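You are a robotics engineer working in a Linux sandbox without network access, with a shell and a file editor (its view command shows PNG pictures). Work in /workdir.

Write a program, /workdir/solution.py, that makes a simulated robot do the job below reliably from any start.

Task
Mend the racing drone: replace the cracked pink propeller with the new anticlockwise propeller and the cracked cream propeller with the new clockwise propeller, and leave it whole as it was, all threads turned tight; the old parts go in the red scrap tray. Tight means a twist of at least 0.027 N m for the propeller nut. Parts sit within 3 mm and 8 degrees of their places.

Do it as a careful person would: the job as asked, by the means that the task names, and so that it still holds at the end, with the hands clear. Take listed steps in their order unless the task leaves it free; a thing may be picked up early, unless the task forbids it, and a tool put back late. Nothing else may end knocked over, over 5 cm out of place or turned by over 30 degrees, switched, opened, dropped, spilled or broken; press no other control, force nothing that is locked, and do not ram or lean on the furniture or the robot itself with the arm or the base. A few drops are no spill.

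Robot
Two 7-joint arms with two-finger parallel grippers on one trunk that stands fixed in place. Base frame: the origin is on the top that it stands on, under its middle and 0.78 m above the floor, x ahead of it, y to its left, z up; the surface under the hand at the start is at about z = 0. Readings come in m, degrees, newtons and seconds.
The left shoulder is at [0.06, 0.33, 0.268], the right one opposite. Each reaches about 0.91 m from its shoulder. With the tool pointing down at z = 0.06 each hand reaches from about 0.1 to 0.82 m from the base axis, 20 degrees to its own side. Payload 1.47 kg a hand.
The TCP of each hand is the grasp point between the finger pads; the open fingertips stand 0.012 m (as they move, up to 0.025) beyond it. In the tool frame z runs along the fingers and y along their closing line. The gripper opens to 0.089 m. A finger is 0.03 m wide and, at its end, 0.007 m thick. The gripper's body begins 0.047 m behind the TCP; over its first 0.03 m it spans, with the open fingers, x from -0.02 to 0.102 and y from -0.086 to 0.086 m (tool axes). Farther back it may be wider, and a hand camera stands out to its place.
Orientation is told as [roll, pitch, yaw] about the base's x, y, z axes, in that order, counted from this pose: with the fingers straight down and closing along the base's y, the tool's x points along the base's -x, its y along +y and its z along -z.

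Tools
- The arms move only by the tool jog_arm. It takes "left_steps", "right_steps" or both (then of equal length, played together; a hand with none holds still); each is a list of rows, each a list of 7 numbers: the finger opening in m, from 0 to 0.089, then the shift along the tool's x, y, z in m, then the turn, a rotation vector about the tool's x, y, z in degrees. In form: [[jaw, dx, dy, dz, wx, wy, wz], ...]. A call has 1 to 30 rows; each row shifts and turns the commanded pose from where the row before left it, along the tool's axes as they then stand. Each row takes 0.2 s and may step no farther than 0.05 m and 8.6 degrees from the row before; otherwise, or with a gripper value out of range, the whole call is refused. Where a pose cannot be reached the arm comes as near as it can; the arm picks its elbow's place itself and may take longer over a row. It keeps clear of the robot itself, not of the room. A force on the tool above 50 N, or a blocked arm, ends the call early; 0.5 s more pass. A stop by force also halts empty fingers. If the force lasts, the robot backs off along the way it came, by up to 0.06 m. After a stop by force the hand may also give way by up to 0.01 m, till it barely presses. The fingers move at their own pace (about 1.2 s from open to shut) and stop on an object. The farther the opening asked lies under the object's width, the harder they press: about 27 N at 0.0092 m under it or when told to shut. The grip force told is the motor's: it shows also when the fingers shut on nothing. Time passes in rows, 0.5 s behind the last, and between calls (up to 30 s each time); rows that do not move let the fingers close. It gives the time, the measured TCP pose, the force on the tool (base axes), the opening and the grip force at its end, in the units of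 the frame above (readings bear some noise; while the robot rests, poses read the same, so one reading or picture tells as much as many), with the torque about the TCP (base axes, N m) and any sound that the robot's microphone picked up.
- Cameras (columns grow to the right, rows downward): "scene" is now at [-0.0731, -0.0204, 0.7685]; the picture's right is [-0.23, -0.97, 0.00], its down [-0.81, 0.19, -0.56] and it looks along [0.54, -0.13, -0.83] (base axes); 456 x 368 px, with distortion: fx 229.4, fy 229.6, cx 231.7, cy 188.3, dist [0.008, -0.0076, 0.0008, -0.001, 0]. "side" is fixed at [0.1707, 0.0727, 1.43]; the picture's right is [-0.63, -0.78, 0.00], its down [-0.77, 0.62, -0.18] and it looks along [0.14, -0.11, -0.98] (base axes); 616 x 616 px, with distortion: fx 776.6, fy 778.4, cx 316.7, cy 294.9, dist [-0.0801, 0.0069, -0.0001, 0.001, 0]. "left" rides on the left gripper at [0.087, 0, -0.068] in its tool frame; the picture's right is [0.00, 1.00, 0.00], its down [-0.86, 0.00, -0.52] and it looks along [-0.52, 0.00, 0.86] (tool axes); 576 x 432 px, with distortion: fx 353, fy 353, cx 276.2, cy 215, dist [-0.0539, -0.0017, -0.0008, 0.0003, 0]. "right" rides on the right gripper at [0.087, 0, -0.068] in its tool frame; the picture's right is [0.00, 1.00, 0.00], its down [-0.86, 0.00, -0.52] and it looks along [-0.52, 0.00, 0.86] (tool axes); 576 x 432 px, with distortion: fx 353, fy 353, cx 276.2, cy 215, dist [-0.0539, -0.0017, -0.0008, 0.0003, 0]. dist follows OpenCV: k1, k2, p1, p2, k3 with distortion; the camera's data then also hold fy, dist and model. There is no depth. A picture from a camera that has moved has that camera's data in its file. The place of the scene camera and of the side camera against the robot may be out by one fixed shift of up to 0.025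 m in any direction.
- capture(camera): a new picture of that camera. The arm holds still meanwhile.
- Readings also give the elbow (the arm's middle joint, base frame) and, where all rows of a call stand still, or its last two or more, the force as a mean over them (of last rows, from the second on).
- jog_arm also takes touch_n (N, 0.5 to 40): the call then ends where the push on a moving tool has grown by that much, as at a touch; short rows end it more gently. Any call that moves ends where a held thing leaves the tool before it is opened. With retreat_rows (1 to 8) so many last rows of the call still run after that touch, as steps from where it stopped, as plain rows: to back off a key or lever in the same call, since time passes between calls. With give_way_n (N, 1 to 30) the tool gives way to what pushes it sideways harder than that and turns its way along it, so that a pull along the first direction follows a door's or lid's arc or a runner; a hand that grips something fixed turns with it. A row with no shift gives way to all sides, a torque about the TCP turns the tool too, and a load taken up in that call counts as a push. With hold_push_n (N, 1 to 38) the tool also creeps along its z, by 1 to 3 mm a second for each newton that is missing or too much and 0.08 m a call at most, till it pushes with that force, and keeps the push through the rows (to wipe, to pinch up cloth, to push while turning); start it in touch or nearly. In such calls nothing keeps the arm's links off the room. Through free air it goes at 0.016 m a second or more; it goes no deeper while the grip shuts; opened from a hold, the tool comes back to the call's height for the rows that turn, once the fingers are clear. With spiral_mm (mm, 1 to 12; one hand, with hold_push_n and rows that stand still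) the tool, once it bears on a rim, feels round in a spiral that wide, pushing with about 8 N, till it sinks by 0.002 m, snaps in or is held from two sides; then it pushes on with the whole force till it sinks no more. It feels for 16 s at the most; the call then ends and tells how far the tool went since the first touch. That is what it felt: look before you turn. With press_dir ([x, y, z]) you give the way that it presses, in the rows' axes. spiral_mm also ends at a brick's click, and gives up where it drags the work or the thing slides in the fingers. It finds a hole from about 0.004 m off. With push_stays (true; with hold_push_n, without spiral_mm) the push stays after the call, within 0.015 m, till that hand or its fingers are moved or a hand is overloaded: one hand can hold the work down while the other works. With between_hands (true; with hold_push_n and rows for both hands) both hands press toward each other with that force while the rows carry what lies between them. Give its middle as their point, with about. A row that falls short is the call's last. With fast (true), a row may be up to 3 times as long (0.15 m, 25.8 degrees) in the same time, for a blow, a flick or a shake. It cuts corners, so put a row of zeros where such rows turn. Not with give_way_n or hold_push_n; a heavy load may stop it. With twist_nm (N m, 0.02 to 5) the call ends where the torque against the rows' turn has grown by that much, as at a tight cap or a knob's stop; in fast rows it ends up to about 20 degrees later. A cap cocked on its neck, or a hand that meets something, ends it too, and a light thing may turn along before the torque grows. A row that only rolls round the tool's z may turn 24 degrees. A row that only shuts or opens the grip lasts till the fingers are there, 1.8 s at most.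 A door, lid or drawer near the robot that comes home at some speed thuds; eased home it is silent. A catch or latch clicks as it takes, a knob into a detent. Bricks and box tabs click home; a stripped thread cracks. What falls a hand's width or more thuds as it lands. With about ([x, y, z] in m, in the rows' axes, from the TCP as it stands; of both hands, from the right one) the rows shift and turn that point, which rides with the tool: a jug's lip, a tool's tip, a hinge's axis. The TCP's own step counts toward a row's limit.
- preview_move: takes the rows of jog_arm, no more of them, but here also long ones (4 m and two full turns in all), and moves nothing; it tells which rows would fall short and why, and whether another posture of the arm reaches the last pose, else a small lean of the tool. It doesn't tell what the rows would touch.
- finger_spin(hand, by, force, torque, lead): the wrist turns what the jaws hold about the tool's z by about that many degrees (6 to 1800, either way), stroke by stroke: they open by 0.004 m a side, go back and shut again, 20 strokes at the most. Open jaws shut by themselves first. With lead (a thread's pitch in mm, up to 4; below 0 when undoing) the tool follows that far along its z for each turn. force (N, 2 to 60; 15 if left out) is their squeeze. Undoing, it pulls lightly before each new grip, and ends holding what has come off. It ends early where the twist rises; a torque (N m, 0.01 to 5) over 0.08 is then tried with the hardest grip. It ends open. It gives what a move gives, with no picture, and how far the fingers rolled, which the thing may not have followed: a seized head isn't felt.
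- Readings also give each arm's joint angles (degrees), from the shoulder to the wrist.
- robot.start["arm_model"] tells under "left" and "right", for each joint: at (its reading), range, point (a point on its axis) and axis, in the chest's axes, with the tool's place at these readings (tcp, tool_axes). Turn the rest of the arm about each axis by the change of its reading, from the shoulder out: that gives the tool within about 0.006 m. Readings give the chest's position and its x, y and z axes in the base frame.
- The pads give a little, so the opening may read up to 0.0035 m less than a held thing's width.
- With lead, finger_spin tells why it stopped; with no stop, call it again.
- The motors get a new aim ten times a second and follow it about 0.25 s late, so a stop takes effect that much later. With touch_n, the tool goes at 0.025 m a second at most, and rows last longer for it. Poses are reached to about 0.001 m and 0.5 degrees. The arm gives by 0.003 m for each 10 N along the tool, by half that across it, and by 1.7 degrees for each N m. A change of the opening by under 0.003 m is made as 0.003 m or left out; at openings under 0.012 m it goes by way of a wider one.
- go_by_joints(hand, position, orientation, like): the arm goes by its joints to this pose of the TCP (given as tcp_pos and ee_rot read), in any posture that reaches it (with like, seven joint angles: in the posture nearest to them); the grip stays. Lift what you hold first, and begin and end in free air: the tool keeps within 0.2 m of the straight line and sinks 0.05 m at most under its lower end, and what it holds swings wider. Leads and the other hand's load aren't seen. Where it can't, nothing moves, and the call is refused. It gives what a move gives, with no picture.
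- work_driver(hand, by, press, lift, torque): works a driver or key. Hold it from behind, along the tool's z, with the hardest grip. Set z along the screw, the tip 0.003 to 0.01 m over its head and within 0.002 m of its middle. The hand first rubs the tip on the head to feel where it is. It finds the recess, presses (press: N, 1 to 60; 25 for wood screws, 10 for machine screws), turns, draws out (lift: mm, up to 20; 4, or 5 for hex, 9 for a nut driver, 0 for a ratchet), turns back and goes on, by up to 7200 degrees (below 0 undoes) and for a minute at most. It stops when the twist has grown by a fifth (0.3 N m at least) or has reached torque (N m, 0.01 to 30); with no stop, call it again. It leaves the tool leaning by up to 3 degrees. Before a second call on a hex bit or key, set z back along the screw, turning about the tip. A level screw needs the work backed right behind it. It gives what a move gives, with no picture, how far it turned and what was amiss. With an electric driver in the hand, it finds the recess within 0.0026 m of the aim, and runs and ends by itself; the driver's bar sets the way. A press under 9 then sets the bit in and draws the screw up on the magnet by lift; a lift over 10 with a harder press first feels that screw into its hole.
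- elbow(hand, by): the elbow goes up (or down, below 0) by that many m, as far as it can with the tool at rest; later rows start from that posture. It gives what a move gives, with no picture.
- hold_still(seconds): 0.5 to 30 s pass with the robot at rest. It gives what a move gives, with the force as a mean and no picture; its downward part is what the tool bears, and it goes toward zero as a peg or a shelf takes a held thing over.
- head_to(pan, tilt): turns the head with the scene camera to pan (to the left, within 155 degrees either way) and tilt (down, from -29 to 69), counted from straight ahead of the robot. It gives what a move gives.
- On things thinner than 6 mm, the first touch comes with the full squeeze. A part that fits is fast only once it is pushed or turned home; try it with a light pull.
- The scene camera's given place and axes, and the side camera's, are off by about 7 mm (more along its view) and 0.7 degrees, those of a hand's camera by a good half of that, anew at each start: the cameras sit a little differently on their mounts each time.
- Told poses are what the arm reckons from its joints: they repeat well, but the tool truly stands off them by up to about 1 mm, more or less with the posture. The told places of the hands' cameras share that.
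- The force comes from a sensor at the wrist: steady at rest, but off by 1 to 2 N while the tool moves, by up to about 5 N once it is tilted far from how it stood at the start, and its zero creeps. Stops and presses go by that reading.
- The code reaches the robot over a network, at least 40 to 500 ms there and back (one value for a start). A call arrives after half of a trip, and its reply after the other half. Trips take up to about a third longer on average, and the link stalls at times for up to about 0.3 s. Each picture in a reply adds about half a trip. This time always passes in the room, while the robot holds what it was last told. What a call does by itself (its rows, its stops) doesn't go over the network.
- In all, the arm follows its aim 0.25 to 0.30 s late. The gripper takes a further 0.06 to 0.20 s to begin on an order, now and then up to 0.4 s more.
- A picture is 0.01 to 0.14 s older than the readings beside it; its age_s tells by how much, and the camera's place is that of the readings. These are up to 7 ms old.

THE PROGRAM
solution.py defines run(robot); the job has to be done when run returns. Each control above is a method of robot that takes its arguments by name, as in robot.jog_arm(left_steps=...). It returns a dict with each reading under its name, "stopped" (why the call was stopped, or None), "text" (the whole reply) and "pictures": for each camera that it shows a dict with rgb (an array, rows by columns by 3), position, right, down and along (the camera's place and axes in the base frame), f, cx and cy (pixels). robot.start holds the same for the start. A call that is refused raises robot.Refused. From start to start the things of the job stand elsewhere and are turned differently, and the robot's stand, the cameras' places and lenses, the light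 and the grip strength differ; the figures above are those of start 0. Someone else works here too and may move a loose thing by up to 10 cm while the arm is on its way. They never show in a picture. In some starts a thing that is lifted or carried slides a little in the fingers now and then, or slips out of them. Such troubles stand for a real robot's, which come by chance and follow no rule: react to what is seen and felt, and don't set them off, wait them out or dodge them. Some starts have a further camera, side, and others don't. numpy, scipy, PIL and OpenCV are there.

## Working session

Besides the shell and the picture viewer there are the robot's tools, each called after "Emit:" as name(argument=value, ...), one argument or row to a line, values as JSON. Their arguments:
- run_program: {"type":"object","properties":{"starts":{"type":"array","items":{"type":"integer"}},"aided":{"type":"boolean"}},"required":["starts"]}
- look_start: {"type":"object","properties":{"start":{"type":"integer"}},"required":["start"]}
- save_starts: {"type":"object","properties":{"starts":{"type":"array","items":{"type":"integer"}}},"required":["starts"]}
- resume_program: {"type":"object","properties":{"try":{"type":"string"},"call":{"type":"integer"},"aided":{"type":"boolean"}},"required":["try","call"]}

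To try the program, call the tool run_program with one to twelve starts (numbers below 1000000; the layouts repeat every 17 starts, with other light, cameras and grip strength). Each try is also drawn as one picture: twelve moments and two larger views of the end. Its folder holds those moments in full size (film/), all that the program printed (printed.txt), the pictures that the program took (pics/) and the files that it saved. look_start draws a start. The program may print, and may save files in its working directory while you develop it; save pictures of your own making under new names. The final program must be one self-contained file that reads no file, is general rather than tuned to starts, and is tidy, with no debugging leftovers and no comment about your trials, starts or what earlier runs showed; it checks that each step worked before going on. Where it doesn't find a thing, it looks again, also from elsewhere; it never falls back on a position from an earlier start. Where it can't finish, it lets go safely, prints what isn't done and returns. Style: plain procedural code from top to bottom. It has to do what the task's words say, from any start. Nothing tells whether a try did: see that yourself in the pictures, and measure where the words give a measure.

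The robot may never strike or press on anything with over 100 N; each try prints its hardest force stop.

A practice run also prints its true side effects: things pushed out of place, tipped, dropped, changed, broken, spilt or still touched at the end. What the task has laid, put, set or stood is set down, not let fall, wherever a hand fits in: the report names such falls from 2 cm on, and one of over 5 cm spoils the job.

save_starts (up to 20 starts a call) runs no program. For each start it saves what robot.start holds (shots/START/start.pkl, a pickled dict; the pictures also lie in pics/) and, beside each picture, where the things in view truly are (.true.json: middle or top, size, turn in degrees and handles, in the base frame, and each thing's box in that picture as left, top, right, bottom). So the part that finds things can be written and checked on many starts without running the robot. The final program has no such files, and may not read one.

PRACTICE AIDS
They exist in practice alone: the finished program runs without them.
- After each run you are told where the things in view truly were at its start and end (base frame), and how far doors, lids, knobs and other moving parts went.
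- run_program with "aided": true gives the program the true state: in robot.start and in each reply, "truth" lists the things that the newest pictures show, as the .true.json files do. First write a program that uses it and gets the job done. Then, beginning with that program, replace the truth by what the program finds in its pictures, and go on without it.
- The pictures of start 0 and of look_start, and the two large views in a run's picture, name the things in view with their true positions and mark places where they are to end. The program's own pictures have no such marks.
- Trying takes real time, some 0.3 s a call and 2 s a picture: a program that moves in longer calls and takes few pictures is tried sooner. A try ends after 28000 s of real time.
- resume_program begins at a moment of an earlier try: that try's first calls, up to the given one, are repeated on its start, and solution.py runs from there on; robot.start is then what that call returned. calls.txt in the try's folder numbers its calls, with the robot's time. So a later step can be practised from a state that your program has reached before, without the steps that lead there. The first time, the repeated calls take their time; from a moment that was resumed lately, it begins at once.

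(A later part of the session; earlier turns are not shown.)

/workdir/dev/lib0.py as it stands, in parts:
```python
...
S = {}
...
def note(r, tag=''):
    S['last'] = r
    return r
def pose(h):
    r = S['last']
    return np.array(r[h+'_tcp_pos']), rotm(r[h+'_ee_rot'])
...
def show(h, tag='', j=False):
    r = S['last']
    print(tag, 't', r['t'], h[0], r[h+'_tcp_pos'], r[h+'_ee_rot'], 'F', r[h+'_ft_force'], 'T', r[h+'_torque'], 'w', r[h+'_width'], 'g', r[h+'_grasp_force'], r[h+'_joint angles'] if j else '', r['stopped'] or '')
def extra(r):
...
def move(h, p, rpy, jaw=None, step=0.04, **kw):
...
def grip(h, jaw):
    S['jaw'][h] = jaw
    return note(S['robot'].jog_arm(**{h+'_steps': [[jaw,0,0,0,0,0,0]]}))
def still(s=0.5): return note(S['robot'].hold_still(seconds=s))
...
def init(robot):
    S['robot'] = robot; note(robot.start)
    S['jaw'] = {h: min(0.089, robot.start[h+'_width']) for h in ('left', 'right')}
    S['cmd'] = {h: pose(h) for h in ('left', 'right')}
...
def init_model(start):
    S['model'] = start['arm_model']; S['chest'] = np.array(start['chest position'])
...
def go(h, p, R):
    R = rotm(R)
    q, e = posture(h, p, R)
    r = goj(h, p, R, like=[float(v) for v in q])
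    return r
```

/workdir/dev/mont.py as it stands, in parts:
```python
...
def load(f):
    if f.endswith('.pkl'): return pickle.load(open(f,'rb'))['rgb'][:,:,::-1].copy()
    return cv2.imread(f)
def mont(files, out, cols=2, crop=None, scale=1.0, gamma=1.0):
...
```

Emit:
resume_program(
  try="006_start0",
  call=32,
  aided=true,
)

```text
start 0: the program ran to its end; ended at 116 s after 25 calls; force stops 0; side effects: none; picture: runs/008_start0/film.png
truly, at the start (base frame, m): clockwise propeller middle [0.461, -0.05, 0.035], turned -90.0 degrees; anticlockwise propeller middle [0.52, 0.27, 0.024], turned -70.0 degrees; anticlockwise propeller middle [0.332, -0.046, 0.035], turned -90.0 degrees; clockwise propeller middle [0.561, 0.146, 0.024], turned -70.0 degrees; propeller nut middle [0.472, -0.056, 0.041], turned -90.0 degrees; propeller nut middle [0.473, -0.234, 0.041], turned -90.0 degrees; propeller nut middle [0.336, -0.058, 0.041], turned -90.0 degrees; propeller nut middle [0.339, -0.237, 0.041], turned -90.0 degrees; cracked pink propeller middle [0.483, -0.238, 0.035], turned -90.0 degrees; cracked cream propeller middle [0.346, -0.228, 0.035], turned -90.0 degrees; red scrap tray top [0.295, -0.505, 0.004], turned -90.0 degrees; soldering iron middle [0.663, -0.542, 0.113], turned -91.0 degrees; red scrap tray middle [0.295, -0.505, 0.013], turned -90.0 degrees; soldering iron cord middle [0.485, -0.627, 0.037]; coiled cable middle [0.688, -0.394, 0.467], turned -4.0 degrees; drinking glass middle [0.605, -0.438, 0.052], turned -90.0 degrees
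truly, at the end (base frame, m): clockwise propeller middle [0.461, -0.05, 0.035], turned -90.0 degrees; anticlockwise propeller middle [0.52, 0.27, 0.024], turned -70.0 degrees; anticlockwise propeller middle [0.332, -0.046, 0.035], turned -90.0 degrees; clockwise propeller middle [0.561, 0.146, 0.024], turned -70.0 degrees; propeller nut middle [0.335, -0.059, 0.041], turned -90.0 degrees; propeller nut middle [0.339, -0.238, 0.045], turned 83.0 degrees; cracked pink propeller middle [0.483, -0.238, 0.035], turned -90.0 degrees; cracked cream propeller middle [0.34, -0.226, 0.035], turned -55.0 degrees; red scrap tray top [0.295, -0.505, 0.004], turned -90.0 degrees; front left motor middle [0.339, -0.238, 0.022], turned to 34.3 degrees (shut 0.0, open 360.0); racing drone middle [0.403, -0.147, 0.047], turned -90.0 degrees; rear left motor middle [0.473, -0.234, 0.022], turned to -0.0 degrees (shut 0.0, open 360.0); silicone repair mat middle [0.433, -0.166, 0.004], turned -90.0 degrees; battery connector middle [0.415, -0.11, 0.055], turned to 67.1 degrees (shut 0.0, open 82.0); front right motor middle [0.335, -0.059, 0.022], turned to -0.0 degrees (shut 0.0, open 360.0); rear right motor middle [0.471, -0.056, 0.022], turned to -0.0 degrees (shut 0.0, open 360.0)
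truly, parts that move: front left motor turns from 0 (shut) to 360 (open) degrees: 37.3 at the start, 34.3 to 37.5 on the way, 34.3 at the end; rear left motor turns from 0 (shut) to 360 (open) degrees: -0 at the start, -0 to -0 on the way, -0 at the end; battery connector turns from 0 (shut) to 82 (open) degrees: 67.1 at the start, 67.1 to 67.1 on the way, 67.1 at the end; front right motor turns from 0 (shut) to 360 (open) degrees: -0 at the start, -0 to -0 on the way, -0 at the end; rear right motor turns from 0 (shut) to 360 (open) degrees: -0 at the start, -0 to -0 on the way, -0 at the end
6] [0.0, -0.1, -139.8] F [-0.5, 0.5, -0.1] T [0.0, -0.02, 0.0] w 0.0081 g 20.7  
3 t 58.5 r [0.3386, -0.237, 0.0663] [0.2, 0.0, -139.9] F [-1.2, 0.0, 0.4] T [-0.03, 0.0, 0.0] w 0.0081 g 21.2  
      [([0.339, -0.237, 0.042], 159.0, [0.039, 0.046], 0), ([0.339, -0.237, 0.022], 37.2, None, None)]
4 t 63.2 r [0.3387, -0.2369, 0.0671] [-0.1, 0.0, -139.9] F [0.0, 0.0, -0.3] T [0.04, -0.04, 0.0] w 0.0081 g 20.8  
5 t 67.7 r [0.3387, -0.2369, 0.0679] [0.2, 0.1, -139.7] F [-1.0, -0.1, 0.2] T [-0.01, 0.02, 0.0] w 0.0081 g 20.8  
      [([0.339, -0.237, 0.043], 40.0, [0.039, 0.046], 0), ([0.339, -0.237, 0.022], 37.2, None, None)]
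6 t 72.4 r [0.3391, -0.2367, 0.0684] [0.2, 0.1, -139.9] F [-0.6, 0.4, -0.1] T [-0.04, -0.02, 0.0] w 0.0081 g 20.3  
7 t 77.0 r [0.3389, -0.237, 0.0692] [0.0, 0.0, -140.0] F [0.1, 0.1, -0.6] T [0.03, 0.01, 0.0] w 0.0081 g 20.9  
      [([0.339, -0.237, 0.043], -81.0, [0.04, 0.047], 0), ([0.339, -0.237, 0.022], 37.4, None, None)]
8 t 81.8 r [0.3389, -0.237, 0.0691] [0.0, -0.2, -139.8] F [-0.3, -0.2, 0.2] T [-0.04, -0.06, 0.0] w 0.0081 g 20.7  
9 t 86.4 r [0.3389, -0.2369, 0.07] [0.2, -0.1, -139.9] F [-0.1, -0.7, 0.1] T [0.03, -0.04, 0.0] w 0.0081 g 20.8  
      [([0.339, -0.237, 0.044], 159.0, [0.04, 0.048], 0), ([0.339, -0.237, 0.022], 37.3, None, None)]
10 t 91.0 r [0.3389, -0.2369, 0.0701] [0.2, -0.1, -139.8] F [0.0, -0.3, -0.1] T [0.06, 0.01, 0.0] w 0.0081 g 21.0  
11 t 96.2 r [0.3392, -0.2375, 0.0706] [0.2, -0.2, -140.1] F [-0.6, -0.6, -0.1] T [-0.01, -0.05, 0.0] w 0.0081 g 20.7  
      [([0.339, -0.238, 0.045], 39.0, [0.041, 0.048], 0), ([0.339, -0.238, 0.022], 36.8, None, None)]
12 t 101.8 r [0.3393, -0.237, 0.0728] [0.2, -0.1, -162.8] F [-0.3, -0.2, 0.3] T [0.03, -0.04, 0.0] w 0.0039 g 0.1  stopped in row 13 (right hand): the held thing left the tool; the commanded pose is now the measured one
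      [([0.339, -0.238, 0.045], 86.0, [0.041, 0.048], 0), ([0.339, -0.238, 0.022], 36.9, None, None)]
13 t 106.4 r [0.3392, -0.2367, 0.0729] [0.1, 0.1, -162.8] F [0.2, -0.1, -0.3] T [0.01, 0.03, 0.0] w 0.0039 g 0.0  
      [([0.339, -0.238, 0.045], 83.0, [0.041, 0.048], 0), ([0.339, -0.238, 0.022], 34.3, None, None)]
14 t 111.0 r [0.3391, -0.2367, 0.0736] [0.1, 0.0, -162.9] F [0.1, 0.4, -0.4] T [-0.06, 0.01, 0.0] w 0.0039 g 0.1  
15 t 115.4 r [0.3391, -0.2366, 0.0738] [0.5, 0.0, -163.0] F [-0.2, 0.2, -0.1] T [-0.04, -0.02, 0.0] w 0.0039 g 0.1  
      [([0.339, -0.238, 0.045], 83.0, [0.041, 0.048], 0), ([0.339, -0.238, 0.022], 34.3, None, None)]
```

```bash
cd /workdir; d=$(ls -d runs/* | tail -1); echo $d; head -12 $d/printed.txt
```

```text
runs/008_start0
0 t 45.1 r [0.3388, -0.2374, 0.0649] [0.1, -0.1, -139.9] F [-1.6, -3.4, -0.2] T [-0.12, -0.03, -0.01] w 0.0081 g 20.4  
1 t 49.5 r [0.3392, -0.2372, 0.0657] [0.0, -0.1, -140.0] F [0.0, 0.1, -0.1] T [-0.03, 0.0, 0.0] w 0.0081 g 20.7  
      [([0.339, -0.237, 0.042], -80.0, [0.038, 0.045], 0), ([0.339, -0.237, 0.022], 37.5, None, None)]
2 t 54.5 r [0.3394, -0.2369, 0.0666] [0.0, -0.1, -139.8] F [-0.5, 0.5, -0.1] T [0.0, -0.02, 0.0] w 0.0081 g 20.7  
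3 t 58.5 r [0.3386, -0.237, 0.0663] [0.2, 0.0, -139.9] F [-1.2, 0.0, 0.4] T [-0.03, 0.0, 0.0] w 0.0081 g 21.2  
      [([0.339, -0.237, 0.042], 159.0, [0.039, 0.046], 0), ([0.339, -0.237, 0.022], 37.2, None, None)]
4 t 63.2 r [0.3387, -0.2369, 0.0671] [-0.1, 0.0, -139.9] F [0.0, 0.0, -0.3] T [0.04, -0.04, 0.0] w 0.0081 g 20.8  
5 t 67.7 r [0.3387, -0.2369, 0.0679] [0.2, 0.1, -139.7] F [-1.0, -0.1, 0.2] T [-0.01, 0.02, 0.0] w 0.0081 g 20.8  
      [([0.339, -0.237, 0.043], 40.0, [0.039, 0.046], 0), ([0.339, -0.237, 0.022], 37.2, None, None)]
6 t 72.4 r [0.3391, -0.2367, 0.0684] [0.2, 0.1, -139.9] F [-0.6, 0.4, -0.1] T [-0.04, -0.02, 0.0] w 0.0081 g 20.3  
7 t 77.0 r [0.3389, -0.237, 0.0692] [0.0, 0.0, -140.0] F [0.1, 0.1, -0.6] T [0.03, 0.01, 0.0] w 0.0081 g 20.9  
      [([0.339, -0.237, 0.043], -81.0, [0.04, 0.047], 0), ([0.339, -0.237, 0.022], 37.4, None, None)]
```

```bash
cd /workdir; cat > dev/e8.py <<'EOF'
def tr(r, names=('nut','motor')):
    print('     ', [(t['centre'], t.get('yaw', t.get('now')), t.get('foot_top_z'), t.get('tilt')) for t in r.get('truth') or []
        if any(n in t['name'] for n in names) and abs(t['centre'][0]-0.339)<0.03 and abs(t['centre'][1]+0.237)<0.03])
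def run(robot):
    init(robot); init_model(robot.start)
    h='right'; S['jaw'][h]=0.004
    for k in range(34):
        p, R = pose(h)
        want = np.array([0.339,-0.237,0.065+max(0,k-4)*0.0008/3])
        d = R.T @ (want-p)*0.6
        rows = [[0.016,0,0,0,0,0,0],[0.016,*d,0,0,0]] + [[0.016,0,0,0,0,0,24]]*5 + [[0.016,0,0,0,0,0,0]] + [[0.004,0,0,0,0,0,0]] + [[0.004,0,0,-0.0008/15,0,0,-24]]*5
        r = note(robot.jog_arm(right_steps=rows)); print(k, r['right_tcp_pos'], r['right_ft_force'], r['right_torque'][2], r['right_width'], r['stopped'] or '', end='')
        r = robot.capture(camera='right'); tr(r)
EOF
cat dev/lib0.py dev/e8.py > solution.py
```

```text
(no output)
```

Emit:
resume_program(
  try="006_start0",
  call=32,
  aided=true,
)

```text
start 0: the program ran to its end; ended at 206 s after 68 calls; force stops 0; side effects: nut fr is still touched; picture: runs/009_start0/film.png
truly, at the start (base frame, m): clockwise propeller middle [0.461, -0.05, 0.035], turned -90.0 degrees; anticlockwise propeller middle [0.52, 0.27, 0.024], turned -70.0 degrees; anticlockwise propeller middle [0.332, -0.046, 0.035], turned -90.0 degrees; clockwise propeller middle [0.561, 0.146, 0.024], turned -70.0 degrees; propeller nut middle [0.472, -0.056, 0.041], turned -90.0 degrees; propeller nut middle [0.473, -0.234, 0.041], turned -90.0 degrees; propeller nut middle [0.336, -0.058, 0.041], turned -90.0 degrees; propeller nut middle [0.339, -0.237, 0.041], turned -90.0 degrees; cracked pink propeller middle [0.483, -0.238, 0.035], turned -90.0 degrees; cracked cream propeller middle [0.346, -0.228, 0.035], turned -90.0 degrees; red scrap tray top [0.295, -0.505, 0.004], turned -90.0 degrees; soldering iron middle [0.663, -0.542, 0.113], turned -91.0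 degrees; red scrap tray middle [0.295, -0.505, 0.013], turned -90.0 degrees; soldering iron cord middle [0.485, -0.627, 0.037]; coiled cable middle [0.688, -0.394, 0.467], turned -4.0 degrees; drinking glass middle [0.605, -0.438, 0.052], turned -90.0 degrees
truly, at the end (base frame, m): clockwise propeller middle [0.461, -0.049, 0.035], turned -90.0 degrees; anticlockwise propeller middle [0.52, 0.27, 0.024], turned -70.0 degrees; anticlockwise propeller middle [0.332, -0.045, 0.035], turned -90.0 degrees; clockwise propeller middle [0.561, 0.146, 0.024], turned -70.0 degrees; propeller nut middle [0.335, -0.058, 0.041], turned -90.0 degrees; cracked pink propeller middle [0.483, -0.238, 0.035], turned -90.0 degrees; cracked cream propeller middle [0.339, -0.226, 0.035], turned -52.0 degrees; red scrap tray top [0.295, -0.505, 0.004], turned -90.0 degrees; front left motor middle [0.339, -0.237, 0.022], turned to 37.4 degrees (shut 0.0, open 360.0); racing drone middle [0.403, -0.146, 0.047], turned -90.0 degrees; rear left motor middle [0.473, -0.233, 0.022], turned to -0.0 degrees (shut 0.0, open 360.0); silicone repair mat middle [0.433, -0.166, 0.004], turned -90.0 degrees; battery connector middle [0.415, -0.109, 0.055], turned to 67.1 degrees (shut 0.0, open 82.0); front right motor middle [0.335, -0.058, 0.022], turned to 0.0 degrees (shut 0.0, open 360.0); rear right motor middle [0.471, -0.055, 0.022], turned to -0.0 degrees (shut 0.0, open 360.0); red scrap tray middle [0.295, -0.505, 0.013], turned -90.0 degrees
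truly, parts that move: front left motor turns from 0 (shut) to 360 (open) degrees: 37.3 at the start, 36.9 to 38 on the way, 37.4 at the end; rear left motor turns from 0 (shut) to 360 (open) degrees: -0 at the start, -0 to -0 on the way, -0 at the end; battery connector turns from 0 (shut) to 82 (open) degrees: 67.1 at the start, 67.1 to 67.1 on the way, 67.1 at the end; front right motor turns from 0 (shut) to 360 (open) degrees: -0 at the start, -0 to -0 on the way, 0 at the end; rear right motor turns from 0 (shut) to 360 (open) degrees: -0 at the start, -0 to -0 on the way, -0 at the end
0 0.0081       [([0.339, -0.237, 0.047], 40.0, [0.043, 0.05], 0), ([0.339, -0.237, 0.022], 37.1, None, None)]
18 [0.3388, -0.2371, 0.0695] [-0.5, -2.4, -0.6] 0.01 0.0081       [([0.339, -0.237, 0.047], 161.0, [0.043, 0.05], 0), ([0.339, -0.237, 0.022], 37.2, None, None)]
19 [0.3395, -0.2368, 0.0693] [-0.3, -0.1, -0.3] 0.0 0.0081       [([0.339, -0.237, 0.046], -80.0, [0.043, 0.05], 0), ([0.339, -0.237, 0.022], 37.2, None, None)]
20 [0.3391, -0.2371, 0.0699] [-0.3, -0.1, -0.4] 0.0 0.0081       [([0.339, -0.237, 0.046], 40.0, [0.042, 0.05], 0), ([0.339, -0.237, 0.022], 37.2, None, None)]
21 [0.339, -0.2369, 0.0705] [0.1, 0.2, -0.4] 0.0 0.0081       [([0.339, -0.237, 0.047], 160.0, [0.043, 0.05], 0), ([0.339, -0.237, 0.022], 37.2, None, None)]
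22 [0.339, -0.2371, 0.0706] [-0.2, 0.3, -0.1] 0.0 0.0081       [([0.339, -0.237, 0.047], -80.0, [0.043, 0.05], 0), ([0.339, -0.237, 0.022], 37.2, None, None)]
23 [0.339, -0.2372, 0.0702] [0.2, 0.1, 0.1] 0.0 0.0081       [([0.339, -0.237, 0.046], 40.0, [0.042, 0.049], 0), ([0.339, -0.237, 0.022], 37.2, None, None)]
24 [0.3392, -0.237, 0.0709] [0.1, 0.0, 0.3] -0.01 0.0081       [([0.339, -0.237, 0.046], 160.0, [0.042, 0.049], 0), ([0.339, -0.237, 0.022], 37.3, None, None)]
25 [0.339, -0.2367, 0.0711] [-0.1, -0.6, -0.2] 0.0 0.0081       [([0.339, -0.237, 0.046], -80.0, [0.042, 0.049], 0), ([0.339, -0.237, 0.022], 37.4, None, None)]
26 [0.3389, -0.2366, 0.0715] [0.1, 0.1, -0.3] 0.0 0.0081       [([0.339, -0.237, 0.046], 41.0, [0.042, 0.049], 0), ([0.339, -0.237, 0.022], 37.4, None, None)]
27 [0.3388, -0.2366, 0.0726] [-0.2, 0.1, -0.3] 0.0 0.0081       [([0.339, -0.237, 0.047], 161.0, [0.044, 0.051], 0), ([0.339, -0.237, 0.022], 37.4, None, None)]
28 [0.3392, -0.2368, 0.0722] [0.2, 0.2, -0.1] 0.0 0.0081       [([0.339, -0.237, 0.047], -80.0, [0.043, 0.05], 0), ([0.339, -0.237, 0.022], 37.4, None, None)]
29 [0.3392, -0.2368, 0.0718] [0.0, 0.9, 0.0] 0.0 0.0081       [([0.339, -0.237, 0.046], 41.0, [0.042, 0.05], 0), ([0.339, -0.237, 0.022], 37.4, None, None)]
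30 [0.3393, -0.2372, 0.0737] [-0.4, -0.2, 3.5] 0.0 0.0       [([0.339, -0.237, 0.022], 37.4, None, None)]
31 [0.3388, -0.2375, 0.0737] [0.0, 0.1, 3.8] -0.01 0.0       [([0.339, -0.237, 0.022], 37.3, None, None)]
32 [0.3389, -0.2368, 0.0723] [0.3, -0.2, 0.0] 0.02 0.0081       [([0.339, -0.237, 0.047], 38.0, [0.043, 0.051], 1), ([0.339, -0.237, 0.022], 36.9, None, None)]
33 [0.3388, -0.2374, 0.0737] [0.0, 0.6, 2.8] 0.0 0.0       [([0.339, -0.237, 0.022], 37.4, None, None)]
```

```bash
cd /workdir; d=$(ls -d runs/* | tail -1); echo $d; head -18 $d/printed.txt
```

```text
runs/009_start0
0 [0.3385, -0.237, 0.0651] [0.0, -0.1, 0.0] -0.01 0.0081       [([0.339, -0.237, 0.042], 159.0, [0.038, 0.045], 0), ([0.339, -0.237, 0.022], 37.2, None, None)]
1 [0.3392, -0.2372, 0.0659] [0.1, -0.1, 0.0] -0.01 0.0081       [([0.339, -0.237, 0.042], -81.0, [0.038, 0.045], 0), ([0.339, -0.237, 0.022], 37.4, None, None)]
2 [0.3387, -0.237, 0.0657] [-2.7, 0.8, 1.1] 0.0 0.0081       [([0.339, -0.237, 0.042], 40.0, [0.038, 0.046], 0), ([0.339, -0.237, 0.022], 37.6, None, None)]
3 [0.3391, -0.2371, 0.0657] [0.0, -0.8, -0.5] -0.01 0.0081       [([0.339, -0.237, 0.042], 160.0, [0.039, 0.046], 0), ([0.339, -0.237, 0.022], 37.6, None, None)]
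4 [0.3388, -0.237, 0.0656] [-2.0, -2.5, -0.5] 0.0 0.0081       [([0.339, -0.237, 0.043], -80.0, [0.039, 0.046], 0), ([0.339, -0.237, 0.022], 37.7, None, None)]
5 [0.3392, -0.2369, 0.0659] [-2.8, 0.2, 1.0] -0.01 0.0081       [([0.339, -0.237, 0.043], 40.0, [0.039, 0.046], 0), ([0.339, -0.237, 0.022], 37.7, None, None)]
6 [0.3391, -0.237, 0.0664] [-0.1, -0.2, -0.2] 0.0 0.0081       [([0.339, -0.237, 0.043], 160.0, [0.039, 0.047], 0), ([0.339, -0.237, 0.022], 37.7, None, None)]
7 [0.3389, -0.2371, 0.0662] [-1.1, -0.2, 0.0] 0.0 0.0081       [([0.339, -0.237, 0.043], -80.0, [0.04, 0.047], 0), ([0.339, -0.237, 0.022], 37.8, None, None)]
8 [0.3393, -0.2371, 0.0674] [-0.6, -0.3, 0.1] 0.0 0.0081       [([0.339, -0.237, 0.044], 39.0, [0.04, 0.047], 0), ([0.339, -0.237, 0.022], 37.7, None, None)]
9 [0.3391, -0.2372, 0.067] [-0.9, -3.6, 0.7] 0.0 0.0081       [([0.339, -0.237, 0.044], 160.0, [0.04, 0.048], 0), ([0.339, -0.237, 0.022], 37.8, None, None)]
10 [0.3389, -0.2368, 0.0669] [-2.3, -0.2, -0.3] 0.01 0.0081       [([0.339, -0.237, 0.044], -80.0, [0.041, 0.048], 0), ([0.339, -0.237, 0.022], 37.9, None, None)]
11 [0.3392, -0.2367, 0.0676] [-0.2, -0.4, 0.0] 0.0 0.0081       [([0.339, -0.237, 0.044], 40.0, [0.041, 0.048], 0), ([0.339, -0.237, 0.022], 37.9, None, None)]
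12 [0.3393, -0.2364, 0.0678] [-0.5, -0.1, 0.1] -0.01 0.0081       [([0.339, -0.237, 0.045], 160.0, [0.041, 0.048], 0), ([0.339, -0.237, 0.022], 37.8, None, None)]
13 [0.3392, -0.2369, 0.0684] [0.1, 0.0, -0.2] 0.01 0.0081       [([0.339, -0.237, 0.045], -80.0, [0.041, 0.049], 0), ([0.339, -0.237, 0.022], 37.5, None, None)]
14 [0.3391, -0.2369, 0.0681] [0.2, 1.8, -0.1] 0.01 0.0081       [([0.339, -0.237, 0.045], 40.0, [0.042, 0.049], 0), ([0.339, -0.237, 0.022], 37.3, None, None)]
15 [0.3386, -0.2374, 0.0686] [-0.7, -0.5, -0.2] 0.01 0.0081       [([0.339, -0.237, 0.045], 160.0, [0.042, 0.049], 0), ([0.339, -0.237, 0.022], 37.1, None, None)]
16 [0.3388, -0.2373, 0.0692] [-0.2, -1.0, 0.1] 0.0 0.0081       [([0.339, -0.237, 0.046], -80.0, [0.042, 0.049], 0), ([0.339, -0.237, 0.022], 37.2, None, None)]
17 [0.3389, -0.2371, 0.0694] [-0.2, -0.6, -0.2] 0.0 0.0081       [([0.339, -0.237, 0.047], 40.0, [0.043, 0.05], 0), ([0.339, -0.237, 0.022], 37.1, None, None)]
```

```bash
cd /workdir; cat >> dev/lib0.py <<'EOF'
def Kof(pic): return np.array([[pic['f'],0,pic['cx']],[0,pic.get('fy',pic['f']),pic['cy']],[0,0,1]])
def project(pic, P):
    P = np.asarray(P, float)
    d = P - pic['position']
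    z = d @ pic['along']; x = d @ pic['right']/z; y = d @ pic['down']/z
    k1,k2,p1,p2,k3 = pic['dist']; r2 = x*x+y*y
    g = 1+k1*r2+k2*r2*r2+k3*r2**3
    return np.stack([pic['f']*(x*g+2*p1*x*y+p2*(r2+2*x*x))+pic['cx'], pic['fy']*(y*g+p1*(r2+2*y*y)+2*p2*x*y)+pic['cy']], -1)
def ray(pic, uv):
    x,y = cv2.undistortPoints(np.array([[uv]],float),Kof(pic),np.array(pic['dist']))[0,0]
    return x*pic['right']+y*pic['down']+pic['along']
def onplane(pic, uv, z):
    d = ray(pic, uv); return pic['position']+d*(z-pic['position'][2])/d[2]
def ortho(pic, c, z, half, res):
    """x to the right, y up"""
    g = np.arange(-half, half+res/2, res)
    X, Y = np.meshgrid(c[0]+g, c[1]-g)
    uv = project(pic, np.stack([X,Y,np.full_like(X,z)],-1)).astype(np.float32)
    return cv2.remap(pic['rgb'], uv[...,0], uv[...,1], cv2.INTER_CUBIC)
EOF
python3 - <<'EOF'
import sys; sys.path.insert(0,'/workdir/dev')
from lib0 import *
from mont import mont
ims=[]
for f,uv,z in [('l0',(273,199),0.0263),('l2',None,0.0263)]:
    pic=pickle.load(open(f'/workdir/runs/002_start0/{f}.pkl','rb'))
    if uv is None: uv=(247,200)
    c=onplane(pic,uv,z); print(c)
    im=ortho(pic,c,z-0.002,0.07,0.0002)[:,:,::-1].copy()
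    for k in range(-7,8):
        cv2.line(im,(350+k*50,0),(350+k*50,700),(0,255,0),1); cv2.line(im,(0,350+k*50),(700,350+k*50),(0,255,0),1)
    ims.append(im)
mont(ims,'/workdir/view/m.png',2)
EOF
```

```text
[0.5114314  0.27355995 0.0263    ]
[0.55661775 0.13733298 0.0263    ]
```

View /workdir/view/m.png

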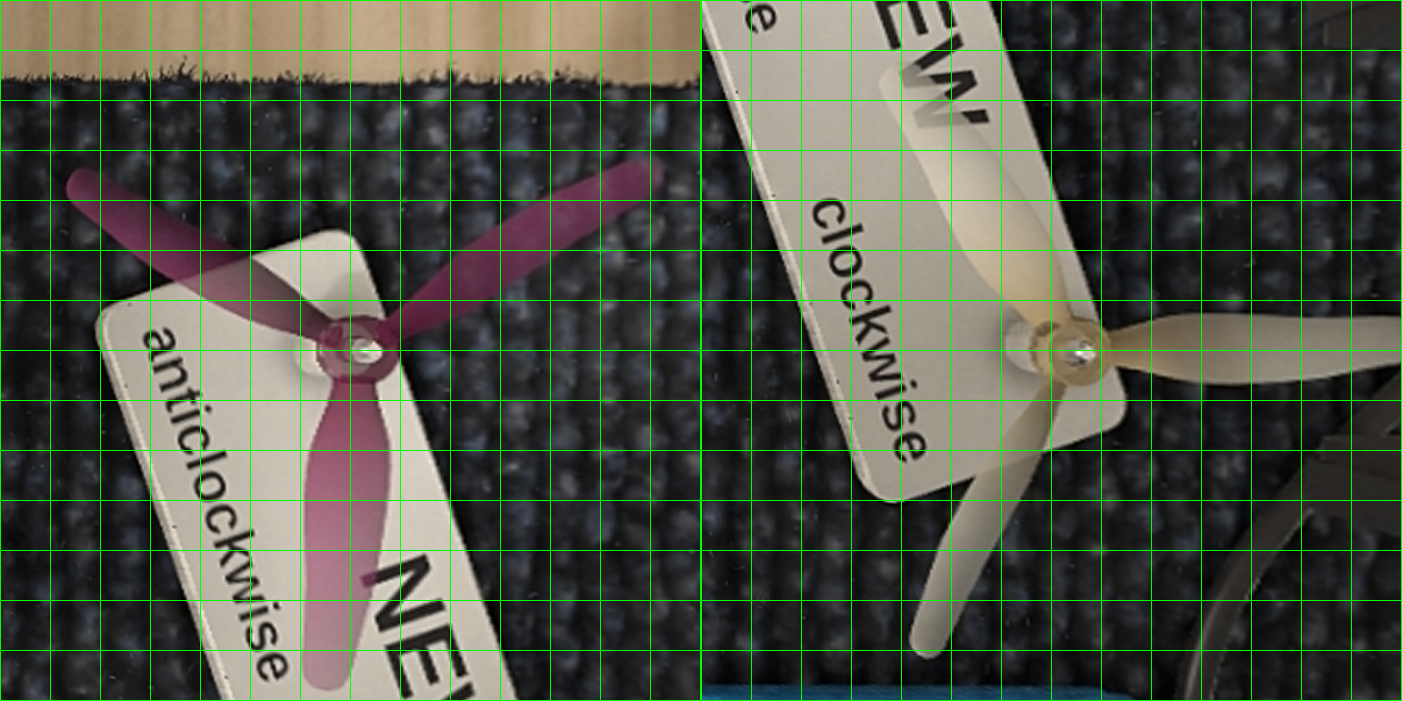

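```bash
cd /workdir; cat > dev/e9.py <<'EOF'
def tr(cam, name, near, save=None):
    r = S['robot'].capture(camera=cam)
    if save: pickle.dump(dict(r['pictures'][cam]), open(save+'.pkl','wb'))
    print('     ', [(t['centre'], t.get('yaw'), t.get('foot_top_z'), t.get('tilt')) for t in r.get('truth') or []
        if name in t['name'] and 'centre' in t and np.hypot(t['centre'][0]-near[0], t['centre'][1]-near[1])<0.05])
def run(robot):
    init(robot); init_model(robot.start)
    h='left'
    H = np.array([0.5092,0.2703,0]); b=148.0   # blade towards the camera
    u = np.array([np.cos(np.radians(b)), np.sin(np.radians(b)), 0]); yaw=b-180
    grip(h, 0.018)
    move(h, H+[0,0,0.12], [0,0,yaw]); show(h,'',True)
    for d in (0.025, 0.02, 0.017, 0.015, 0.013, 0.010, 0.005):
        move(h, H+d*u+[0,0,0.058], [0,0,yaw]); still()
        move(h, H+d*u+[0,0,0.045], [0,0,yaw], step=0.001, touch_n=0.8); show(h, d); tr(h,'anticl',H)
        move(h, H+d*u+[0,0,0.058], [0,0,yaw])
    for d in (0.022, 0.016):
        move(h, H+d*u+[0,0,0.058], [0,0,yaw]); still()
        move(h, H+d*u+[0,0,0.045], [0,0,yaw], step=0.001, touch_n=1); show(h, d)
        grip(h, 0.008); show(h,'grip'); tr(h,'anticl',H,'g%d'%(d*1000))
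        move(h, H+d*u+[0,0,0.06], [0,0,yaw], step=0.002); show(h,'lift'); tr(h,'anticl',H)
        still(5); show(h,'wait'); tr(h,'anticl',H,'h%d'%(d*1000))
        move(h, H+d*u+[0,0,0.045], [0,0,yaw], step=0.001, touch_n=2); show(h,'down'); tr(h,'anticl',H)
        grip(h, 0.018); move(h, H+d*u+[0,0,0.058], [0,0,yaw]); tr(h,'anticl',H)
EOF
cat dev/lib0.py dev/e9.py > solution.py
```

```text
(no output)
```

Emit:
run_program(
  starts=[0],
  aided=true,
)

```text
start 0: the program ran to its end; ended at 90 s after 65 calls; force stops 0; side effects: none; picture: runs/010_start0/film.png
truly, at the start (base frame, m): clockwise propeller middle [0.461, -0.05, 0.035], turned -90.0 degrees; anticlockwise propeller middle [0.52, 0.27, 0.024], turned -70.0 degrees; anticlockwise propeller middle [0.332, -0.046, 0.035], turned -90.0 degrees; clockwise propeller middle [0.561, 0.146, 0.024], turned -70.0 degrees; propeller nut middle [0.472, -0.056, 0.041], turned -90.0 degrees; propeller nut middle [0.473, -0.234, 0.041], turned -90.0 degrees; propeller nut middle [0.336, -0.058, 0.041], turned -90.0 degrees; propeller nut middle [0.339, -0.237, 0.041], turned -90.0 degrees; cracked pink propeller middle [0.483, -0.238, 0.035], turned -90.0 degrees; cracked cream propeller middle [0.346, -0.228, 0.035], turned -90.0 degrees; red scrap tray top [0.295, -0.505, 0.004], turned -90.0 degrees; soldering iron middle [0.663, -0.542, 0.113], turned -91.0 degrees; red scrap tray middle [0.295, -0.505, 0.013], turned -90.0 degrees; soldering iron cord middle [0.485, -0.627, 0.037]; coiled cable middle [0.688, -0.394, 0.467], turned -4.0 degrees; drinking glass middle [0.605, -0.438, 0.052], turned -90.0 degrees
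truly, at the end (base frame, m): clockwise propeller middle [0.461, -0.05, 0.035], turned -90.0 degrees; anticlockwise propeller middle [0.518, 0.268, 0.024], turned -85.0 degrees; anticlockwise propeller middle [0.332, -0.046, 0.035], turned -90.0 degrees; clockwise propeller middle [0.561, 0.147, 0.024], turned -70.0 degrees; propeller nut middle [0.473, -0.234, 0.041], turned -90.0 degrees; propeller nut middle [0.336, -0.058, 0.041], turned -90.0 degrees; propeller nut middle [0.339, -0.237, 0.041], turned -90.0 degrees; cracked pink propeller middle [0.483, -0.238, 0.035], turned -90.0 degrees; cracked cream propeller middle [0.346, -0.228, 0.035], turned -90.0 degrees; red scrap tray top [0.295, -0.505, 0.004], turned -90.0 degrees; propeller stand middle [0.52, 0.199, 0.015], turned -70.0 degrees; spare nut middle [0.384, 0.227, 0.006], turned -43.0 degrees; standoff middle [0.367, 0.273, 0.004], turned -90.0 degrees; standoff middle [0.367, 0.261, 0.004], turned -90.0 degrees; nut tray middle [0.367, 0.25, 0.009], turned -90.0 degrees; standoff middle [0.367, 0.249, 0.004], turned -90.0 degrees
.0, -32.1] F [0.4, -0.4, 1.0] T [0.06, 0.04, -0.01] w 0.0185 g 0.1  stopped in row 9 (left hand): the force on the tool changed by as much as was asked; the commanded pose now lies on the row's line, as far along as the tool got
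      [([0.521, 0.27, 0.024], -71.0, [0.014, 0.033], 4)]
0.022 t 55.2 l [0.49, 0.2815, 0.0453] [0.4, 0.1, -32.1] F [0.1, -0.6, 0.4] T [0.09, 0.02, -0.01] w 0.0185 g 0.1  
grip t 56.7 l [0.4899, 0.2824, 0.0459] [0.5, 0.1, -32.1] F [-0.1, 0.1, 2.0] T [0.08, -0.01, -0.01] w 0.0083 g 12.1  
      [([0.521, 0.27, 0.025], -74.0, [-0.002, 0.052], 18)]
lift t 59.1 l [0.4895, 0.282, 0.0604] [0.4, 0.1, -32.2] F [0.2, -0.7, -0.5] T [0.06, 0.02, -0.04] w 0.0052 g 6.8  
      [([0.519, 0.27, 0.03], -66.0, [-0.017, 0.077], 36)]
wait t 64.9 l [0.4897, 0.2822, 0.0608] [0.4, 0.1, -32.1] F [0.1, 0.1, 0.5] T [0.04, -0.02, 0.01] w 0.0052 g 6.8  
      [([0.52, 0.271, 0.031], -65.0, [-0.017, 0.079], 37)]
down t 66.4 l [0.4895, 0.282, 0.0604] [0.4, 0.1, -32.1] F [-0.2, -0.1, 1.0] T [0.07, 0.03, 0.03] w 0.0047 g 6.4  stopped in row 3 (left hand): the force on the tool changed by as much as was asked; the commanded pose now lies on the row's line, as far along as the tool got
      [([0.519, 0.27, 0.031], -65.0, [-0.018, 0.081], 38)]
      [([0.518, 0.269, 0.024], -76.0, [0.02, 0.028], 0)]
0.016 t 73.9 l [0.4955, 0.2785, 0.0488] [-0.1, 0.0, -32.1] F [0.1, -0.2, 0.8] T [0.05, 0.04, -0.01] w 0.0179 g 0.0  stopped in row 12 (left hand): the force on the tool changed by as much as was asked; the commanded pose now lies on the row's line, as far along as the tool got
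grip t 75.9 l [0.4968, 0.2788, 0.0508] [-0.1, -0.4, -32.1] F [0.4, 0.1, 4.1] T [0.03, 0.06, 0.0] w 0.0075 g 0.1  
      [([0.519, 0.268, 0.024], -85.0, [0.019, 0.029], 1)]
lift t 77.9 l [0.4959, 0.2786, 0.0605] [-0.1, -0.2, -31.6] F [0.4, -0.5, 0.0] T [0.08, 0.06, -0.02] w 0.0081 g 0.1  
      [([0.518, 0.268, 0.024], -85.0, [0.02, 0.028], 0)]
wait t 83.7 l [0.4959, 0.2786, 0.0604] [-0.1, -0.2, -31.6] F [0.4, -0.4, 0.1] T [0.07, 0.07, -0.01] w 0.0081 g 0.1  
      [([0.518, 0.268, 0.024], -85.0, [0.02, 0.028], 0)]
down t 86.8 l [0.496, 0.2783, 0.0509] [-0.1, -0.2, -31.6] F [0.6, -0.2, 0.5] T [0.03, 0.08, 0.0] w 0.0081 g 0.2  stopped in row 12 (left hand): the force on the tool changed by as much as was asked; the commanded pose now lies on the row's line, as far along as the tool got
      [([0.518, 0.268, 0.024], -85.0, [0.019, 0.029], 1)]
      [([0.518, 0.268, 0.024], -85.0, [0.02, 0.028], 0)]
```

```bash
cd /workdir; d=$(ls -d runs/* | tail -1); echo $d; head -16 $d/printed.txt | cut -c1-130; cd $d; python3 ../../dev/mont.py g22.pkl h22.pkl g16.pkl h16.pkl --crop 150 130 430 400 -s 2 -g 0.7
```

```text
runs/010_start0
 t 5.8 l [0.5086, 0.2702, 0.12] [-0.2, -0.2, -32.1] F [0.3, -0.5, 0.0] T [0.08, 0.03, 0.01] w 0.0185 g 0.1 [-70.3, 66.6, 95.3, 124
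0.025 t 11.9 l [0.4873, 0.2831, 0.0459] [-0.1, 0.0, -32.1] F [0.0, -0.2, 0.4] T [0.03, 0.0, 0.0] w 0.0185 g 0.0  stopped in row 14
      [([0.52, 0.27, 0.024], -70.0, [0.02, 0.028], 0)]
0.02 t 18.4 l [0.4923, 0.2806, 0.0454] [-0.1, 0.0, -32.1] F [0.0, -0.1, 0.0] T [0.01, 0.01, 0.0] w 0.0185 g 0.1  
      [([0.52, 0.27, 0.024], -70.0, [0.02, 0.028], 0)]
0.017 t 24.9 l [0.495, 0.2789, 0.0453] [-0.1, 0.0, -32.0] F [0.4, -0.1, 0.3] T [0.02, 0.06, 0.0] w 0.0185 g 0.0  
      [([0.52, 0.27, 0.024], -70.0, [0.02, 0.028], 0)]
0.015 t 31.4 l [0.4967, 0.2785, 0.046] [-0.1, 0.0, -32.0] F [0.2, -0.2, 0.0] T [0.03, 0.04, 0.0] w 0.0185 g 0.2  
      [([0.521, 0.27, 0.024], -71.0, [0.02, 0.028], 0)]
0.013 t 37.5 l [0.4987, 0.2775, 0.0512] [0.0, 0.0, -32.1] F [0.1, -0.4, 0.9] T [0.07, 0.02, 0.01] w 0.0185 g 0.1  stopped in row 1
      [([0.521, 0.27, 0.024], -71.0, [0.011, 0.037], 7)]
0.01 t 43.3 l [0.5005, 0.2751, 0.0519] [-0.1, 0.0, -31.6] F [0.2, -0.1, 1.1] T [0.05, 0.05, -0.01] w 0.0185 g 0.3  stopped in row 
      [([0.521, 0.27, 0.024], -70.0, [0.013, 0.034], 5)]
0.005 t 48.7 l [0.5057, 0.2733, 0.0526] [-0.1, 0.0, -32.1] F [0.4, -0.4, 1.0] T [0.06, 0.04, -0.01] w 0.0185 g 0.1  stopped in row
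      [([0.521, 0.27, 0.024], -71.0, [0.014, 0.033], 4)]
0.022 t 55.2 l [0.49, 0.2815, 0.0453] [0.4, 0.1, -32.1] F [0.1, -0.6, 0.4] T [0.09, 0.02, -0.01] w 0.0185 g 0.1  
```

```bash
cd /workdir; cat >> dev/lib0.py <<'EOF'
def tr(cam, name, near, save=None, rad=0.05):
    r = S['robot'].capture(camera=cam)
    if save: pickle.dump(dict(r['pictures'][cam], reading={k:v for k,v in S['last'].items() if k!='pictures'}), open(save+'.pkl','wb'))
    print('     ', [(t['centre'], t.get('yaw', t.get('now')), t.get('foot_top_z'), t.get('tilt')) for t in r.get('truth') or []
        if name in t['name'] and 'centre' in t and np.hypot(t['centre'][0]-near[0], t['centre'][1]-near[1])<rad])
def unit(b): return np.array([np.cos(np.radians(b)), np.sin(np.radians(b)), 0])
def Z(z): return np.array([0,0,z])
EOF
sed -i "s/r\['stopped'\] or '')$/(r['stopped'] or '')[:60])/" dev/lib0.py
cat > dev/e10.py <<'EOF'
def run(robot):
    init(robot); init_model(robot.start)
    h='left'
    H = np.array([0.5092,0.2703,0]); b=148.0
    u = unit(b); yaw=b-90
    go(h, H+[0,0,0.12], [0,0,yaw]); show(h,'',True)
    C = H+0.025*u
    move(h, C+Z(0.06), [0,0,yaw]); still(); tr(h,'anticl',H,'p0')
    move(h, C+Z(0.033), [0,0,yaw], step=0.002, touch_n=1.5); show(h); tr(h,'anticl',H,'p1')
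    for w in (0.085,0.081,0.077,0.073,0.069):
        grip(h, w); show(h,'grip'); tr(h,'anticl',H)
    move(h, C+Z(0.06), [0,0,yaw], step=0.002); show(h,'lift'); tr(h,'anticl',H,'p2')
    still(10); show(h,'wait'); tr(h,'anticl',H)
    P = np.array([0.42,0.10,0])
    move(h, P+Z(0.06), [0,0,yaw], step=0.02); show(h,'carry'); tr(h,'anticl',P,'p3')
    still(20); show(h,'wait'); tr(h,'anticl',P)
    move(h, P+Z(0.01), [0,0,yaw], step=0.002, touch_n=2); show(h,'down'); tr(h,'anticl',P)
    grip(h, 0.089); move(h, P+Z(0.06), [0,0,yaw]); tr(h,'anticl',P,'p4')
EOF
cat dev/lib0.py dev/e10.py > solution.py
```

```text
(no output)
```

Emit:
run_program(
  starts=[0],
  aided=true,
)

```text
start 0: the program ran to its end; ended at 62 s after 29 calls; force stops 0; side effects: none; picture: runs/011_start0/film.png
truly, at the start (base frame, m): clockwise propeller middle [0.461, -0.05, 0.035], turned -90.0 degrees; anticlockwise propeller middle [0.52, 0.27, 0.024], turned -70.0 degrees; anticlockwise propeller middle [0.332, -0.046, 0.035], turned -90.0 degrees; clockwise propeller middle [0.561, 0.146, 0.024], turned -70.0 degrees; propeller nut middle [0.472, -0.056, 0.041], turned -90.0 degrees; propeller nut middle [0.473, -0.234, 0.041], turned -90.0 degrees; propeller nut middle [0.336, -0.058, 0.041], turned -90.0 degrees; propeller nut middle [0.339, -0.237, 0.041], turned -90.0 degrees; cracked pink propeller middle [0.483, -0.238, 0.035], turned -90.0 degrees; cracked cream propeller middle [0.346, -0.228, 0.035], turned -90.0 degrees; red scrap tray top [0.295, -0.505, 0.004], turned -90.0 degrees; soldering iron middle [0.663, -0.542, 0.113], turned -91.0 degrees; red scrap tray middle [0.295, -0.505, 0.013], turned -90.0 degrees; soldering iron cord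 middle [0.485, -0.627, 0.037]; coiled cable middle [0.688, -0.394, 0.467], turned -4.0 degrees; drinking glass middle [0.605, -0.438, 0.052], turned -90.0 degrees
truly, at the end (base frame, m): clockwise propeller middle [0.461, -0.05, 0.035], turned -90.0 degrees; anticlockwise propeller middle [0.454, 0.085, 0.005], turned -71.0 degrees; anticlockwise propeller middle [0.332, -0.046, 0.035], turned -90.0 degrees; clockwise propeller middle [0.562, 0.145, 0.024], turned -71.0 degrees; propeller nut middle [0.473, -0.234, 0.041], turned -90.0 degrees; propeller nut middle [0.336, -0.058, 0.041], turned -90.0 degrees; propeller nut middle [0.339, -0.237, 0.041], turned -90.0 degrees; cracked pink propeller middle [0.483, -0.238, 0.035], turned -90.0 degrees; cracked cream propeller middle [0.346, -0.228, 0.035], turned -90.0 degrees; red scrap tray top [0.295, -0.505, 0.004], turned -90.0 degrees; propeller stand middle [0.522, 0.198, 0.015], turned -71.0 degrees; spare nut middle [0.347, 0.226, 0.006], turned -90.0 degrees; clockwise spare propeller middle [0.271, 0.119, 0.004], turned -40.0 degrees; nut tray middle [0.367, 0.25, 0.009], turned -90.0 degrees; first screw box lid middle [0.555, 0.012, 0.01], turned to -0.0 degrees (shut 0.0, open 150.0); rear right motor middle [0.472, -0.056, 0.022], turned to -0.0 degrees (shut 0.0, open 360.0)
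truly, parts that move: rear right motor turns from 0 (shut) to 360 (open) degrees: -0 at the start, -0 to -0 on the way, -0 at the end; first screw box lid turns from 0 (shut) to 150 (open) degrees: -0 at the start, -0 to -0 on the way, -0 at the end; front right motor turns from 0 (shut) to 360 (open) degrees: -0 at the start, -0 to -0 on the way, -0 at the end
 t 1.8 l [0.5091, 0.2705, 0.1199] [0.1, 0.2, 58.2] F [0.4, -0.2, 0.1] T [0.04, 0.07, 0.0] w 0.0889 g 0.0 [9.7, 5.6, -2.2, 129.5, 0.5, 45.1, -114.7] 
      [([0.52, 0.27, 0.024], -70.0, [0.02, 0.028], 0)]
 t 7.6 l [0.4879, 0.2832, 0.0332] [0.1, 0.1, 58.1] F [0.1, -0.4, 0.1] T [0.05, 0.0, 0.0] w 0.0889 g 0.0  
      [([0.52, 0.27, 0.024], -70.0, [0.02, 0.028], 0)]
grip t 9.2 l [0.488, 0.2832, 0.0332] [0.1, 0.1, 58.1] F [0.1, -0.2, 0.2] T [0.01, 0.01, 0.0] w 0.0848 g 0.0  
      [([0.52, 0.27, 0.024], -70.0, [0.02, 0.028], 0)]
grip t 10.8 l [0.488, 0.2832, 0.0332] [0.1, 0.1, 58.1] F [0.2, -0.3, 0.2] T [0.03, 0.02, 0.0] w 0.0809 g 0.0  
      [([0.52, 0.27, 0.024], -70.0, [0.02, 0.028], 0)]
grip t 12.4 l [0.4879, 0.2832, 0.0333] [0.1, 0.1, 58.1] F [-0.1, 0.0, 0.3] T [0.01, 0.01, 0.0] w 0.0775 g 1.4  
      [([0.522, 0.269, 0.025], -71.0, [0.019, 0.03], 1)]
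grip t 13.7 l [0.4879, 0.2833, 0.0335] [0.1, 0.1, 58.1] F [-0.4, 0.1, 1.0] T [0.02, 0.01, 0.0] w 0.0772 g 16.3  
      [([0.522, 0.269, 0.025], -71.0, [0.019, 0.03], 1)]
grip t 15.3 l [0.4879, 0.2833, 0.0336] [0.1, 0.1, 58.1] F [0.2, 0.0, 0.4] T [0.01, 0.04, 0.0] w 0.0772 g 20.8  
      [([0.522, 0.269, 0.025], -71.0, [0.019, 0.03], 1)]
lift t 18.9 l [0.4878, 0.2834, 0.0601] [0.0, 0.1, 58.1] F [0.3, 0.1, -0.1] T [-0.01, 0.06, -0.01] w 0.0772 g 21.0  
      [([0.521, 0.269, 0.051], -71.0, [0.045, 0.057], 1)]
wait t 29.7 l [0.4877, 0.2834, 0.06] [0.1, 0.1, 58.1] F [0.0, -0.1, 0.0] T [0.01, 0.01, -0.01] w 0.0772 g 21.1  
      [([0.521, 0.269, 0.051], -71.0, [0.045, 0.057], 1)]
carry t 32.5 l [0.4203, 0.0991, 0.0598] [0.1, 0.0, 58.1] F [0.7, -0.2, -0.1] T [0.03, 0.12, 0.0] w 0.0772 g 20.4  
      [([0.454, 0.085, 0.051], -71.0, [0.045, 0.056], 1)]
wait t 53.3 l [0.4203, 0.0996, 0.0598] [0.1, 0.1, 58.1] F [0.4, -0.1, -0.1] T [0.01, 0.09, 0.0] w 0.0772 g 20.8  
      [([0.454, 0.085, 0.051], -71.0, [0.045, 0.056], 1)]
down t 58.8 l [0.4203, 0.0995, 0.017] [0.1, 0.1, 58.1] F [-0.1, 0.3, 0.7] T [0.0, 0.04, 0.0] w 0.0772 g 20.7  stopped in row 23 (left hand): the force on the tool changed
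      [([0.454, 0.085, 0.008], -71.0, [0.003, 0.014], 1)]
      [([0.454, 0.085, 0.005], -71.0, [-0.007, 0.017], 6)]
```

```bash
cd /workdir; d=$(ls -d runs/* | tail -1); echo $d; head -12 $d/printed.txt | cut -c1-170; cd $d; python3 ../../dev/mont.py p1.pkl p2.pkl p3.pkl p4.pkl  -g 0.7
```

```text
runs/011_start0
 t 1.8 l [0.5091, 0.2705, 0.1199] [0.1, 0.2, 58.2] F [0.4, -0.2, 0.1] T [0.04, 0.07, 0.0] w 0.0889 g 0.0 [9.7, 5.6, -2.2, 129.5, 0.5, 45.1, -114.7] 
      [([0.52, 0.27, 0.024], -70.0, [0.02, 0.028], 0)]
 t 7.6 l [0.4879, 0.2832, 0.0332] [0.1, 0.1, 58.1] F [0.1, -0.4, 0.1] T [0.05, 0.0, 0.0] w 0.0889 g 0.0  
      [([0.52, 0.27, 0.024], -70.0, [0.02, 0.028], 0)]
grip t 9.2 l [0.488, 0.2832, 0.0332] [0.1, 0.1, 58.1] F [0.1, -0.2, 0.2] T [0.01, 0.01, 0.0] w 0.0848 g 0.0  
      [([0.52, 0.27, 0.024], -70.0, [0.02, 0.028], 0)]
grip t 10.8 l [0.488, 0.2832, 0.0332] [0.1, 0.1, 58.1] F [0.2, -0.3, 0.2] T [0.03, 0.02, 0.0] w 0.0809 g 0.0  
      [([0.52, 0.27, 0.024], -70.0, [0.02, 0.028], 0)]
grip t 12.4 l [0.4879, 0.2832, 0.0333] [0.1, 0.1, 58.1] F [-0.1, 0.0, 0.3] T [0.01, 0.01, 0.0] w 0.0775 g 1.4  
      [([0.522, 0.269, 0.025], -71.0, [0.019, 0.03], 1)]
grip t 13.7 l [0.4879, 0.2833, 0.0335] [0.1, 0.1, 58.1] F [-0.4, 0.1, 1.0] T [0.02, 0.01, 0.0] w 0.0772 g 16.3  
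      [([0.522, 0.269, 0.025], -71.0, [0.019, 0.03], 1)]
```

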